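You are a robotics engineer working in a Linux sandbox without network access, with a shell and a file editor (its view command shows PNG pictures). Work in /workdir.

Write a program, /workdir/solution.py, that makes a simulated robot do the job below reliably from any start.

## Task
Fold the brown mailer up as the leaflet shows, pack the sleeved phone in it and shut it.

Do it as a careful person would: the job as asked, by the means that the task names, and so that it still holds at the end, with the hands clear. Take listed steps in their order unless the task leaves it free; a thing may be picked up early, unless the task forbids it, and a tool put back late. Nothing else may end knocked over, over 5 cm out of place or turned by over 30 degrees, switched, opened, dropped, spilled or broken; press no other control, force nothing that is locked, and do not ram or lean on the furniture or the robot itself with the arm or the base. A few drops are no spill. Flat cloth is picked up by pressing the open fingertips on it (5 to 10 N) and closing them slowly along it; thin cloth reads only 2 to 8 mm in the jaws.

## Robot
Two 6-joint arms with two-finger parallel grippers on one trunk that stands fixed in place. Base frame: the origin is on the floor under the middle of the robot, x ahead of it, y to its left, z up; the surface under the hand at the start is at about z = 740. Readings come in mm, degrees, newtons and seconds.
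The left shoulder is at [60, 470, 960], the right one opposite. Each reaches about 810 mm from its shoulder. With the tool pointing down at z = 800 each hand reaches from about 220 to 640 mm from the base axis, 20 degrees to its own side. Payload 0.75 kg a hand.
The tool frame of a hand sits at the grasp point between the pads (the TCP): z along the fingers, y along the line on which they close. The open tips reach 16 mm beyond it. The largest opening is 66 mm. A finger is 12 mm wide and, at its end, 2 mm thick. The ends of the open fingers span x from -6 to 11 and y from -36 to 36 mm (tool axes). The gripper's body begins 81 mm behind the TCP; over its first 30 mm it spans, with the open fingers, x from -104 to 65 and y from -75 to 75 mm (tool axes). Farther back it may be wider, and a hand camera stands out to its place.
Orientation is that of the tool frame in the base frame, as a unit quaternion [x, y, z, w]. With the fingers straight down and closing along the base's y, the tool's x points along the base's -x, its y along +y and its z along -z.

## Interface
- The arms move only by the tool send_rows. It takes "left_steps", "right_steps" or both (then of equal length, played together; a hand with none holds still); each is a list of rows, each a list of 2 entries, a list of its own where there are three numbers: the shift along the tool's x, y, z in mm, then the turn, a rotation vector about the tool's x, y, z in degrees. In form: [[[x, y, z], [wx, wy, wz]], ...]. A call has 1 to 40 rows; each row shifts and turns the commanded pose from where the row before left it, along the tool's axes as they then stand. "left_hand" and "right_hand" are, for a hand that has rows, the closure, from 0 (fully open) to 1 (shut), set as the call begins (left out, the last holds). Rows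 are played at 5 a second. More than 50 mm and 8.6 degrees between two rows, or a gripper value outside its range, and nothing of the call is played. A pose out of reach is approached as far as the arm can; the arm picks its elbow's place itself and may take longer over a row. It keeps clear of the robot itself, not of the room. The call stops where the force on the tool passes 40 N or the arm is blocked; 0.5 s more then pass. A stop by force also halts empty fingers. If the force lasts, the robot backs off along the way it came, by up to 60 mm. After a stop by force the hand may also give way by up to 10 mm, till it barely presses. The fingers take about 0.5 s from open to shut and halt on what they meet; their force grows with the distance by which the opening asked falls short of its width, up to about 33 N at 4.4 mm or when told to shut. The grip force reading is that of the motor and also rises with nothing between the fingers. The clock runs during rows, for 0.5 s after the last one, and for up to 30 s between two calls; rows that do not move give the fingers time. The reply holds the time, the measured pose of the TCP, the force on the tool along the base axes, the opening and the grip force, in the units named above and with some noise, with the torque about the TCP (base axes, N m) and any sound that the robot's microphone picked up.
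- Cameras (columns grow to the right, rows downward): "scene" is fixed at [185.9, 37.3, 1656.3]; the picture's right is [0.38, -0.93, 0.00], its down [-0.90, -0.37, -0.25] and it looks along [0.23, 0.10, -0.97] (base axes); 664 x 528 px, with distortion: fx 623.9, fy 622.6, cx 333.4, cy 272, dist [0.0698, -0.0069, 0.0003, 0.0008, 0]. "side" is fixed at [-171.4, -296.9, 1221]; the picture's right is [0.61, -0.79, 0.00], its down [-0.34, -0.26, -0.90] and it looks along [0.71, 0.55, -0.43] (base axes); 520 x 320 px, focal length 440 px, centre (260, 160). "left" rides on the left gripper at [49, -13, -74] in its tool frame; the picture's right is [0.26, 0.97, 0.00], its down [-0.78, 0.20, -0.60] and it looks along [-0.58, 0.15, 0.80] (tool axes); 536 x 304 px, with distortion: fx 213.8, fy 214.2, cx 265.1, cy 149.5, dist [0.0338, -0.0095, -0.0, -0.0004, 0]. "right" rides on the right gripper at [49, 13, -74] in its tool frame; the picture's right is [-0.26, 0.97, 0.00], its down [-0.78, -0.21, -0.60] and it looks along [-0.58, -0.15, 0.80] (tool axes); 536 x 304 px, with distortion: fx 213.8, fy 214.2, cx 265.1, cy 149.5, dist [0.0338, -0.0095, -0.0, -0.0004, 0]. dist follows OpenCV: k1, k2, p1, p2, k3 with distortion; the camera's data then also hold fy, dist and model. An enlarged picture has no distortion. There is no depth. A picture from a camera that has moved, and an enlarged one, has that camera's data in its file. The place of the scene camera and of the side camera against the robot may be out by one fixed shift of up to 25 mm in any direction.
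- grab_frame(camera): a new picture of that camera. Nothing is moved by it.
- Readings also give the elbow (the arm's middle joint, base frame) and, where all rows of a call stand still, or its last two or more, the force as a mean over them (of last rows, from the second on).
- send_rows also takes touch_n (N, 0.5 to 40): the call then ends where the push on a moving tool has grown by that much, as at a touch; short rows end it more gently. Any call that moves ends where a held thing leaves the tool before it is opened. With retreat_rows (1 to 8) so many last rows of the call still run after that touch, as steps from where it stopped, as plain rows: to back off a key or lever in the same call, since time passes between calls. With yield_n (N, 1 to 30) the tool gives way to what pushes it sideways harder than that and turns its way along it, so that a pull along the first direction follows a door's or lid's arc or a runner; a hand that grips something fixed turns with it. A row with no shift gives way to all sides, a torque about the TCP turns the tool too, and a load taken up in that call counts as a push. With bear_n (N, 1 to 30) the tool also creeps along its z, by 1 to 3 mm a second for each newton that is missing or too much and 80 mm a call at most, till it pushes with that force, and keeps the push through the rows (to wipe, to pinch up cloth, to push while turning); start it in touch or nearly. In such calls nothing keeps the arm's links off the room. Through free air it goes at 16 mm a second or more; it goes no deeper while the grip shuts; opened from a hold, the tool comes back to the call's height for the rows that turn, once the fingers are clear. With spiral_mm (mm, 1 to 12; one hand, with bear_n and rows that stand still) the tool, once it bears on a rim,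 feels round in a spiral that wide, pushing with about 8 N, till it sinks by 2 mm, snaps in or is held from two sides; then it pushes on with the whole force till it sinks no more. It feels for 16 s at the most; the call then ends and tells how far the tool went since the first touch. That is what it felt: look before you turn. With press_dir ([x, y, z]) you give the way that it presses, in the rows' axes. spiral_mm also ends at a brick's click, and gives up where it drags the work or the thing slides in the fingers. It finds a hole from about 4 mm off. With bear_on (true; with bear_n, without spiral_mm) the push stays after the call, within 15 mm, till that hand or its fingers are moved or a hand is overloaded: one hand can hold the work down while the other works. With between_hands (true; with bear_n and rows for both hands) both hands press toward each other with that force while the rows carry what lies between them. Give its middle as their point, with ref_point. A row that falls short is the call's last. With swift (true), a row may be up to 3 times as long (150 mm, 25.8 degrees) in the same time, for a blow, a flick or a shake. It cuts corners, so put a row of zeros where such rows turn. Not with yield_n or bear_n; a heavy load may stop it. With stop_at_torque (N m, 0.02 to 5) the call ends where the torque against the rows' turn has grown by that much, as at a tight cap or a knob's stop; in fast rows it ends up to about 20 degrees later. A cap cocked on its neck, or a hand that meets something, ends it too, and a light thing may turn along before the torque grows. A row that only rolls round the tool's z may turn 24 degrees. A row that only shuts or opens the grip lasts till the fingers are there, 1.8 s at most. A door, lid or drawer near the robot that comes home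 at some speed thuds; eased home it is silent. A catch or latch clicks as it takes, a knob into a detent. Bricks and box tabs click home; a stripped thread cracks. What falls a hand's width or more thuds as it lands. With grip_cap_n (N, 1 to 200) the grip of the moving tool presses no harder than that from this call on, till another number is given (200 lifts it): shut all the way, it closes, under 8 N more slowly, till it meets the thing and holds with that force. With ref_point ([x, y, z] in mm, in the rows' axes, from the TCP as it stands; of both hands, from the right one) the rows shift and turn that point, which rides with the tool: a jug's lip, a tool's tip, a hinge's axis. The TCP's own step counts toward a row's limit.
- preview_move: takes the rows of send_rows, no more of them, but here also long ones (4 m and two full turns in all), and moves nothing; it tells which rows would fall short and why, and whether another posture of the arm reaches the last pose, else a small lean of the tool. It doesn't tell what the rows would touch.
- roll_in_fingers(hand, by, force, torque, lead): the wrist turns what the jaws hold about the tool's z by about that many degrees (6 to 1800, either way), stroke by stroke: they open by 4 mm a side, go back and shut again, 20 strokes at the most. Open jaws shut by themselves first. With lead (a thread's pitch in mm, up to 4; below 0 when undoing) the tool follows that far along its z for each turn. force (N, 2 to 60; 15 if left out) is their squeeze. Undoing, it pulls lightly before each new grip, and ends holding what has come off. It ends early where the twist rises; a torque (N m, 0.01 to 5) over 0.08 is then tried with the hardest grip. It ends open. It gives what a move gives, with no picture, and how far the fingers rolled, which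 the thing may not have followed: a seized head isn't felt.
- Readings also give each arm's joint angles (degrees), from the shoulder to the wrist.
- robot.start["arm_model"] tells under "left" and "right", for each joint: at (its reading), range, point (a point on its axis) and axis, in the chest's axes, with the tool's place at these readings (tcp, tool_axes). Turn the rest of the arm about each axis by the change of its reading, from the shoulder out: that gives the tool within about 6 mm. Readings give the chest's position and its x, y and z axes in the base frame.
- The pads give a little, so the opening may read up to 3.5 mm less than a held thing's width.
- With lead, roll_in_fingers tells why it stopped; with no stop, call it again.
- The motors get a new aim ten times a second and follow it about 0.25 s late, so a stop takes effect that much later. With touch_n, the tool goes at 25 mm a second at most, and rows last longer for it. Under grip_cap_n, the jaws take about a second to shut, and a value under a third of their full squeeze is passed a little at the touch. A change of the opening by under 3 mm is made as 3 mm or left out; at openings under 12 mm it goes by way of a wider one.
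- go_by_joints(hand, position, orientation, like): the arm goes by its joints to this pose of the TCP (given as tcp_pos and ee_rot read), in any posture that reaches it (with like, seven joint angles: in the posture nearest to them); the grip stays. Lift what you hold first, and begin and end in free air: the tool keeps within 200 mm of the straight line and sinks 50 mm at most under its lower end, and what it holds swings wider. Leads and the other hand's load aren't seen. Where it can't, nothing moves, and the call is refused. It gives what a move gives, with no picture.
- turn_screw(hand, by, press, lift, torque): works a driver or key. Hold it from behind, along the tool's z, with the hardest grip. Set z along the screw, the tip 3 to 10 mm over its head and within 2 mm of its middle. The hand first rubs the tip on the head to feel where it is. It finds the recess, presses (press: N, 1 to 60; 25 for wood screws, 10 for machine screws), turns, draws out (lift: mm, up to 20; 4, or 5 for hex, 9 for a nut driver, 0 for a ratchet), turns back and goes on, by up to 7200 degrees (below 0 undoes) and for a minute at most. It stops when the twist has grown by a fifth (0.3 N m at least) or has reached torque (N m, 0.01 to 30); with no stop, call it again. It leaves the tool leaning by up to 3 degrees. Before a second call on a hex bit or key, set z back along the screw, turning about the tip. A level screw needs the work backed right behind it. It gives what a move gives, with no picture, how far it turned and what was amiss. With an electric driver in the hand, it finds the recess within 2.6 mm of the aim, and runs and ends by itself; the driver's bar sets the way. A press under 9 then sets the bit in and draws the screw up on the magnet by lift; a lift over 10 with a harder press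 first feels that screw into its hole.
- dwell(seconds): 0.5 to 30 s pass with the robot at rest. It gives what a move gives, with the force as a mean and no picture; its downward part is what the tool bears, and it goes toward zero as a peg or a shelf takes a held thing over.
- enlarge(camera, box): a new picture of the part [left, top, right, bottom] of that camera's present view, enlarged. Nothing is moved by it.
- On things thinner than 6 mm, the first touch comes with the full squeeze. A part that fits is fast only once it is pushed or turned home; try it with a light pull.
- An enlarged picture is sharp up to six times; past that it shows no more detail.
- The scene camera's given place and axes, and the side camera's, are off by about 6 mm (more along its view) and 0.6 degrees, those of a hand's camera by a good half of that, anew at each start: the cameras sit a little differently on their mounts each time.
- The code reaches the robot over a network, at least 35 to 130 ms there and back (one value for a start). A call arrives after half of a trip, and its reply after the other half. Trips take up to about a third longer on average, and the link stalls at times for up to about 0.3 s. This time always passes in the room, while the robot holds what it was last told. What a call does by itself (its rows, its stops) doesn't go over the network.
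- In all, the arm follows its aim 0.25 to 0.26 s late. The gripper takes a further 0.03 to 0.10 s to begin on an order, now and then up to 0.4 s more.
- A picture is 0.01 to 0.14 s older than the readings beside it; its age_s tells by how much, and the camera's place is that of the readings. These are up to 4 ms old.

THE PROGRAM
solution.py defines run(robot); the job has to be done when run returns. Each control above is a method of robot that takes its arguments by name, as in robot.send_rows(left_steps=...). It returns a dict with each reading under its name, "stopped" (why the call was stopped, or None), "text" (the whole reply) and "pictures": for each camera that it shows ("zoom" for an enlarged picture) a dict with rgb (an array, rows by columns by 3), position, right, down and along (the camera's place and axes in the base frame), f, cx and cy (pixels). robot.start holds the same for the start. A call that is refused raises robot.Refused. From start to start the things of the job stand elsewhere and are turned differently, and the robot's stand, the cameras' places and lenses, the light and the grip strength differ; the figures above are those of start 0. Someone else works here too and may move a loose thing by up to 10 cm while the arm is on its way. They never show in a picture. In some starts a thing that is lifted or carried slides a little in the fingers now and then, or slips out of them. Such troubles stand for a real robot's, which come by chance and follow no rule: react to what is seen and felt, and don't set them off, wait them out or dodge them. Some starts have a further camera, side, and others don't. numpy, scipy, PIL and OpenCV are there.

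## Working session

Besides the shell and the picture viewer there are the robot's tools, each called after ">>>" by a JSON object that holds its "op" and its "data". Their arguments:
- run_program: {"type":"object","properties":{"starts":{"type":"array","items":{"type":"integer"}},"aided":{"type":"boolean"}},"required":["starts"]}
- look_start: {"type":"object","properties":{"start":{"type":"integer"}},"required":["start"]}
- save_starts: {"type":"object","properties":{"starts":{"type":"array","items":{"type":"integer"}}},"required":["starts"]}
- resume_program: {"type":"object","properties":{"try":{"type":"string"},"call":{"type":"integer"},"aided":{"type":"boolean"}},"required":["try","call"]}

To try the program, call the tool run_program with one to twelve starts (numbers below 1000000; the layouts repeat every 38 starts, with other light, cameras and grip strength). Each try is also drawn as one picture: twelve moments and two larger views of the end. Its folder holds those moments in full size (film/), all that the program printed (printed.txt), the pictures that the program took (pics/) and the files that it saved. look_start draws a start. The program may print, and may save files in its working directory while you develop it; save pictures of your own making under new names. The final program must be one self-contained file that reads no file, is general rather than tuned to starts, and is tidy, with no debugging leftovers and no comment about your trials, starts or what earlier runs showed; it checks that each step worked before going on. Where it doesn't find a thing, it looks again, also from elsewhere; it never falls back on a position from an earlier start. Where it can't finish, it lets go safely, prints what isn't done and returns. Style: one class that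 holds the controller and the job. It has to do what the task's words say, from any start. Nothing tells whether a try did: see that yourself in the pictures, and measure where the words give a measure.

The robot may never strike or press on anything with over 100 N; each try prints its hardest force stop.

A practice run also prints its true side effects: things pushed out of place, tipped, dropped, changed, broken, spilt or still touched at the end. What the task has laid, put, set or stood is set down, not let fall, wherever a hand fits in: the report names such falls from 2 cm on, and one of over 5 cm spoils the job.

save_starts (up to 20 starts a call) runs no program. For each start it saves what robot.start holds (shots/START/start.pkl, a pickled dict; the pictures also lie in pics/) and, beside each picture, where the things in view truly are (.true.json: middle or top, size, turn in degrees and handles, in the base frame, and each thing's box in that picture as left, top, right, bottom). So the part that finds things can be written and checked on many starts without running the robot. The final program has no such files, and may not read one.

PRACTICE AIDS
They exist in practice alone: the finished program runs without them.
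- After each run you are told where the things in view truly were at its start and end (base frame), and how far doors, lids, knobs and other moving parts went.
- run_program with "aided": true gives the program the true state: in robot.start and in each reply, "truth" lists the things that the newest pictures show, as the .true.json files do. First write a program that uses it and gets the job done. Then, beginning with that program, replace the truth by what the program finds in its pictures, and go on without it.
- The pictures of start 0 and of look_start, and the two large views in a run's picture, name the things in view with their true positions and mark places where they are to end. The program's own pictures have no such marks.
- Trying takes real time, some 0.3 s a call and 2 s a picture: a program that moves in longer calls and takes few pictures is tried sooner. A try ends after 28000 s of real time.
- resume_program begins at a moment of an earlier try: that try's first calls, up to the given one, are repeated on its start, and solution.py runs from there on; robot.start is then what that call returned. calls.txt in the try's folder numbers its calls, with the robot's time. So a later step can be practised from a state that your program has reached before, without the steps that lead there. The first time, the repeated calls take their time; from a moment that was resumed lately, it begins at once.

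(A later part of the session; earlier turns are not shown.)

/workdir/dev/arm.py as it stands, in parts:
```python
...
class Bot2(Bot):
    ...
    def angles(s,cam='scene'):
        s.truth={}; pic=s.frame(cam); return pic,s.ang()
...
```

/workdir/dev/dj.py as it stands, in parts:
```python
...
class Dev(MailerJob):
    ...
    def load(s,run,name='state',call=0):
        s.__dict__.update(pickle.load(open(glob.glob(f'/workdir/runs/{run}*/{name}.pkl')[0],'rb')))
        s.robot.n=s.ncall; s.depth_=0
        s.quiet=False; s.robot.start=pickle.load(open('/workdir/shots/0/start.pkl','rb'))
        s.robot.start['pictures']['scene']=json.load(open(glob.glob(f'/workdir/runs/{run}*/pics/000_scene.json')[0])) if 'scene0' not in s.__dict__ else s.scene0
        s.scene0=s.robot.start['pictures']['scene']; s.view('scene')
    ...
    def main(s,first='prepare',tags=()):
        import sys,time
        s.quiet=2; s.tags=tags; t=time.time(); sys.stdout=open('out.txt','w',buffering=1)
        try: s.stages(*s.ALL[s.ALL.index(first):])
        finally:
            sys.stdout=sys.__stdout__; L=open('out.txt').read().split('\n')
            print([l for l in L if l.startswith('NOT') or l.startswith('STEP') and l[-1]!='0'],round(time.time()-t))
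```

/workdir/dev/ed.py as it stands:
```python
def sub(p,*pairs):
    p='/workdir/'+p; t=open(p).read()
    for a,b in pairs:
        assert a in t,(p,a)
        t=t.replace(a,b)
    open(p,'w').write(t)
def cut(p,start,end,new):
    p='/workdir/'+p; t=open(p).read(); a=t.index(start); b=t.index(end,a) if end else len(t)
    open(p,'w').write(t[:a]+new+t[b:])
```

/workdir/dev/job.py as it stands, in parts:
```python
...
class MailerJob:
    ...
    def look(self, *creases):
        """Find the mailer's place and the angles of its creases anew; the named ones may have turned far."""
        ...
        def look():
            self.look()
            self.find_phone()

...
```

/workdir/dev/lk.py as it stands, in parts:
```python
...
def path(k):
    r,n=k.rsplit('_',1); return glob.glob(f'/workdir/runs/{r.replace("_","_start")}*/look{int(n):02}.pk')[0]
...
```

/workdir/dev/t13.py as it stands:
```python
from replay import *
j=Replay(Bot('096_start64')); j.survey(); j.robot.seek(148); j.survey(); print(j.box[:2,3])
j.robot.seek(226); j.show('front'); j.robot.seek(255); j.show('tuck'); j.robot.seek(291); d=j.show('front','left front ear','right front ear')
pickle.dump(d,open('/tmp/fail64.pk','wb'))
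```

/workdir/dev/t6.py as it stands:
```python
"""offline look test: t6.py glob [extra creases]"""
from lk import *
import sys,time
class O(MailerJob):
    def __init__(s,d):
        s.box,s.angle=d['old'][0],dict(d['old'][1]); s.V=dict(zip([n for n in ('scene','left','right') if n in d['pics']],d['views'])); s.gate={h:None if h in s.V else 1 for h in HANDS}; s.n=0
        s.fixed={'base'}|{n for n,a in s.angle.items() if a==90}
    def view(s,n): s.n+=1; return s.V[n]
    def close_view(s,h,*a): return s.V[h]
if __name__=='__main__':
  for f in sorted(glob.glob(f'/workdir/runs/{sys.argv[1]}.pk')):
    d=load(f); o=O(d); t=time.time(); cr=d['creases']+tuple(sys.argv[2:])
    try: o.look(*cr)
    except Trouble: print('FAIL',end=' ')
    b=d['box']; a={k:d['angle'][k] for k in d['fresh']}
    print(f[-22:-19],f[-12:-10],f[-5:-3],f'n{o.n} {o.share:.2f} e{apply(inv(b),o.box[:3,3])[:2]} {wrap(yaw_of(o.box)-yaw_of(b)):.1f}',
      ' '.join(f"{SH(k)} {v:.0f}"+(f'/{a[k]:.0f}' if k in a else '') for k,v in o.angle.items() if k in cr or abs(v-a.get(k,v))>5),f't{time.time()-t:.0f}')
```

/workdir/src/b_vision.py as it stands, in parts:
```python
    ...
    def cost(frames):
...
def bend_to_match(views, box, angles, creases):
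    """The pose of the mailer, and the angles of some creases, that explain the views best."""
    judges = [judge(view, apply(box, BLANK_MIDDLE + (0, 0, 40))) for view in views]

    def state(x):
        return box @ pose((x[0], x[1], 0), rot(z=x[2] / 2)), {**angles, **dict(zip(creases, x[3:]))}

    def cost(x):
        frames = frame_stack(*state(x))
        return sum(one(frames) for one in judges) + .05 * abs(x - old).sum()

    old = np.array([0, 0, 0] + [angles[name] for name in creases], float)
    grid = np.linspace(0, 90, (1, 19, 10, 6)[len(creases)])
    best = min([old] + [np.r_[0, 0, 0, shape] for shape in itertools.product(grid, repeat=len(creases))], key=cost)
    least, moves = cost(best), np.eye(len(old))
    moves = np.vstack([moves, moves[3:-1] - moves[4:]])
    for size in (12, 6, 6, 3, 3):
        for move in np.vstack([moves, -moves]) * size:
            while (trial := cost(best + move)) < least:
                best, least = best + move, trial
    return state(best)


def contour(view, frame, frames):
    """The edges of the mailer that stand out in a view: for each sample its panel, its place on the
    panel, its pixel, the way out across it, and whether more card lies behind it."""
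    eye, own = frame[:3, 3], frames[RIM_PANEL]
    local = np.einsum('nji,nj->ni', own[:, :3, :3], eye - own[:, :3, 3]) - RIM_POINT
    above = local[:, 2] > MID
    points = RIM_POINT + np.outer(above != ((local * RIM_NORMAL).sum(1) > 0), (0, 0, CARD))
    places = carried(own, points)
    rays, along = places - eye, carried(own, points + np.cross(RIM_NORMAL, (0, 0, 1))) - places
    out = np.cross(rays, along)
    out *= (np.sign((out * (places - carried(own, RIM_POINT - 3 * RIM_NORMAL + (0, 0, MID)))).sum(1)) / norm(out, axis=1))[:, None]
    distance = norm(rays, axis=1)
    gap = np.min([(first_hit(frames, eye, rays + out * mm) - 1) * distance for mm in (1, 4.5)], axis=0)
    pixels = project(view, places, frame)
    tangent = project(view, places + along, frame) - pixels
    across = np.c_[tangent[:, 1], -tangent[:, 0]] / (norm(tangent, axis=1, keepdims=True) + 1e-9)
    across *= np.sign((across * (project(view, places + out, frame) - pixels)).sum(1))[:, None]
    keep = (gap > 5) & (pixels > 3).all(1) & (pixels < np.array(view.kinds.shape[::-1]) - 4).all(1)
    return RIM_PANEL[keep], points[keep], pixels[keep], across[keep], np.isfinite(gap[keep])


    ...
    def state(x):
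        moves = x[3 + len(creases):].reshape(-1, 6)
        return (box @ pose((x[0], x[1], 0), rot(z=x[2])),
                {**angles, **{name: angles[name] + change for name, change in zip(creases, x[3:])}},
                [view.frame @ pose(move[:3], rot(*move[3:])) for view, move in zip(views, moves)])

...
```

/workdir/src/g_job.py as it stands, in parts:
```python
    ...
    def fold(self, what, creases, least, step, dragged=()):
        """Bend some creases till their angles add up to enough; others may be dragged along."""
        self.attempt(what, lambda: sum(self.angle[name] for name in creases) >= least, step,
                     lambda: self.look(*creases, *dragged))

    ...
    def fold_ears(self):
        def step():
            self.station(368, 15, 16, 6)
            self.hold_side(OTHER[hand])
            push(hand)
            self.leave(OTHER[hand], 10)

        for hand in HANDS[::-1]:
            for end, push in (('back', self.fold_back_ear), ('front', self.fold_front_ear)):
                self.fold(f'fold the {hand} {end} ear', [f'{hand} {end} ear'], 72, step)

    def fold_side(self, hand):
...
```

```bash
cd /workdir/dev; cat > e1.py <<'E'
from ed import *
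cut('src/b_vision.py',"    old = np.array([0, 0, 0] + [angles[name] for name in creases], float)","def contour(",
'''    def polish(x):
        least, moves = cost(x), np.eye(len(x))
        moves = np.vstack([moves, moves[3:-1] - moves[4:]])
        for size in (12, 6, 6, 3, 3):
            for move in np.vstack([moves, -moves]) * size:
                while (trial := cost(x + move)) < least:
                    x, least = x + move, trial
        return x

    old = np.array([0, 0, 0] + [angles[name] for name in creases], float)
    lowest = [-45 if name.endswith('ear') else 0 for name in creases]
    grids = [np.linspace(low, 90, (19, 10, 6)[len(creases) - 1]) for low in lowest]
    best = polish(min([old] + [np.r_[0, 0, 0, shape] for shape in itertools.product(*grids)], key=cost))
    for index, low in enumerate(lowest, 3):
        best = min([best] + [np.r_[best[:index], angle, best[index + 1:]] for angle in range(low, 100, 9)], key=cost)
    return state(polish(best))


''')
E
cat > t14.py <<'E'
"""run look on all saved looks; print only large errors.  t14.py part nparts glob"""
from t6 import *
fs=sorted(glob.glob(f'/workdir/runs/{sys.argv[3]}/look*.pk'))[int(sys.argv[1])::int(sys.argv[2])]; E=[]; t=time.time()
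for f in fs:
    d=load(f); o=O(d); cr=d['creases']; tag=f.split('/')[-2][:3]+'_'+f.split('/')[-2][-2:]+'_'+f[-5:-3]
    try: o.look(*cr)
    except Trouble: print(tag,'FAIL'); continue
    a={k:d['angle'][k] for k in d['fresh']}; bad={SH(k):(round(o.angle[k]),round(a[k])) for k in cr if k in a and abs(o.angle[k]-a[k])>8}
    E+=[abs(o.angle[k]-a[k]) for k in cr if k in a]
    if bad or o.n>1: print(tag,o.n,round(o.share,2),bad)
print(len(fs),np.percentile(E,(50,90,99,100)),round((time.time()-t)/len(fs),1),'s')
E
export OMP_NUM_THREADS=1 OPENBLAS_NUM_THREADS=1; python3 e1.py; python3 t13.py | tail -1;  (python3 t14.py 0 2 '09[24]_*' > /tmp/a0 & sleep 1; python3 t14.py 1 2 '09[24]_*' >/tmp/a1; wait); cat /tmp/a0 /tmp/a1
```

```text
293_zoom.png 0.96 [346.  20.] 0 {'front': 93, 'tuck': 13, 'Lfe': -28, 'Rfe': -30}
092_52_14 1 0.97 {'Rtop': (66, 53), 'Rinner': (13, 24)}
092_52_18 1 0.95 {'Ltop': (-2, 58), 'Linner': (79, 20)}
092_53_16 1 0.96 {'Rtop': (8, 0), 'Rinner': (8, 17)}
092_53_18 1 0.98 {'Rtop': (95, 80)}
092_53_22 1 0.97 {'Linner': (62, 97)}
094_56_13 1 0.97 {'Rtop': (-10, 0)}
094_56_15 1 0.98 {'Rtop': (105, 94)}
094_56_19 1 0.99 {'Ltop': (96, 88), 'Linner': (69, 91)}
094_57_18 1 0.95 {'Ltop': (25, 58), 'Linner': (50, 15)}
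094_58_14 1 0.97 {'Rtop': (9, 0), 'Rinner': (4, 14)}
094_58_16 1 0.99 {'Rtop': (103, 94)}
094_58_20 1 0.98 {'Ltop': (89, 80), 'Linner': (69, 99)}
094_59_14 1 0.92 {'Rtop': (35, 58), 'Rinner': (45, 17)}
094_60_14 1 0.99 {'Rtop': (-18, 0), 'Rinner': (29, 13)}
094_60_20 1 0.99 {'Ltop': (104, 94), 'Linner': (63, 85)}
156 [ 1.2 11.1 46.5 59.8] 1.3 s
092_51_16 1 0.98 {'Rtop': (-21, -1), 'Rinner': (35, 17)}
092_51_20 1 0.98 {'Ltop': (-16, -1), 'Linner': (28, 16)}
092_51_22 1 0.98 {'Linner': (72, 99)}
092_52_13 1 0.98 {'Rtop': (16, -1), 'Rinner': (-2, 16)}
092_52_19 1 0.97 {'Ltop': (72, 80)}
092_53_17 1 0.96 {'Rtop': (45, 56), 'Rinner': (34, 22)}
092_53_21 1 0.96 {'Ltop': (14, 56), 'Linner': (62, 19)}
092_54_22 1 0.98 {'Rtop': (108, 88)}
092_54_24 1 0.98 {'Ltop': (-21, 0), 'Linner': (34, 17)}
092_54_26 1 0.98 {'Ltop': (127, 81), 'Linner': (53, 98)}
094_55_15 1 0.97 {'Rtop': (104, 94)}
094_55_17 1 0.98 {'Ltop': (-18, 0), 'Linner': (29, 14)}
094_55_19 1 0.97 {'Ltop': (95, 86), 'Linner': (32, 93)}
094_56_18 1 0.99 {'Ltop': (47, 58), 'Linner': (26, 16)}
094_57_13 1 0.96 {'Rtop': (-21, 0), 'Rinner': (36, 15)}
094_57_15 1 0.96 {'Rtop': (128, 94)}
094_57_17 1 0.96 {'Ltop': (-23, 0), 'Linner': (36, 14)}
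094_57_19 1 0.96 {'Linner': (80, 89)}
094_58_15 1 0.98 {'Rtop': (42, 56), 'Rinner': (33, 18)}
094_59_15 1 0.91 {'Rtop': (98, 85)}
094_59_17 1 0.97 {'Ltop': (-13, 0), 'Linner': (24, 13)}
094_59_19 1 0.97 {'Ltop': (121, 92), 'Linner': (61, 87)}
094_60_19 1 0.98 {'Ltop': (34, 55), 'Linner': (39, 16)}
155 [ 1.7 20.4 45.9 61.4] 1.4 s
```

```bash
cd /workdir/dev; cat > e1.py <<'E'
from ed import *
sub('src/g_job.py',("""                self.fold(f'fold the {hand} {end} ear', [f'{hand} {end} ear'], 72, step)
""","""                ear = f'{hand} {end} ear'
                self.angle[ear] = min(self.angle[ear], 0)   # raising a wall only bends its ears outward
                self.fold(f'fold the {ear}', [ear], 72, step)
"""))
E
python3 e1.py; cat > ../sweep.py <<'E'
import sys; sys.path.insert(0,'/workdir/dev')
from dj import *
def run(robot): Dev(robot).main(tags=('seated',))
E
mv ../sweep.py sweep.py; cp sweep.py ../solution.py
```

```text
(no output)
```

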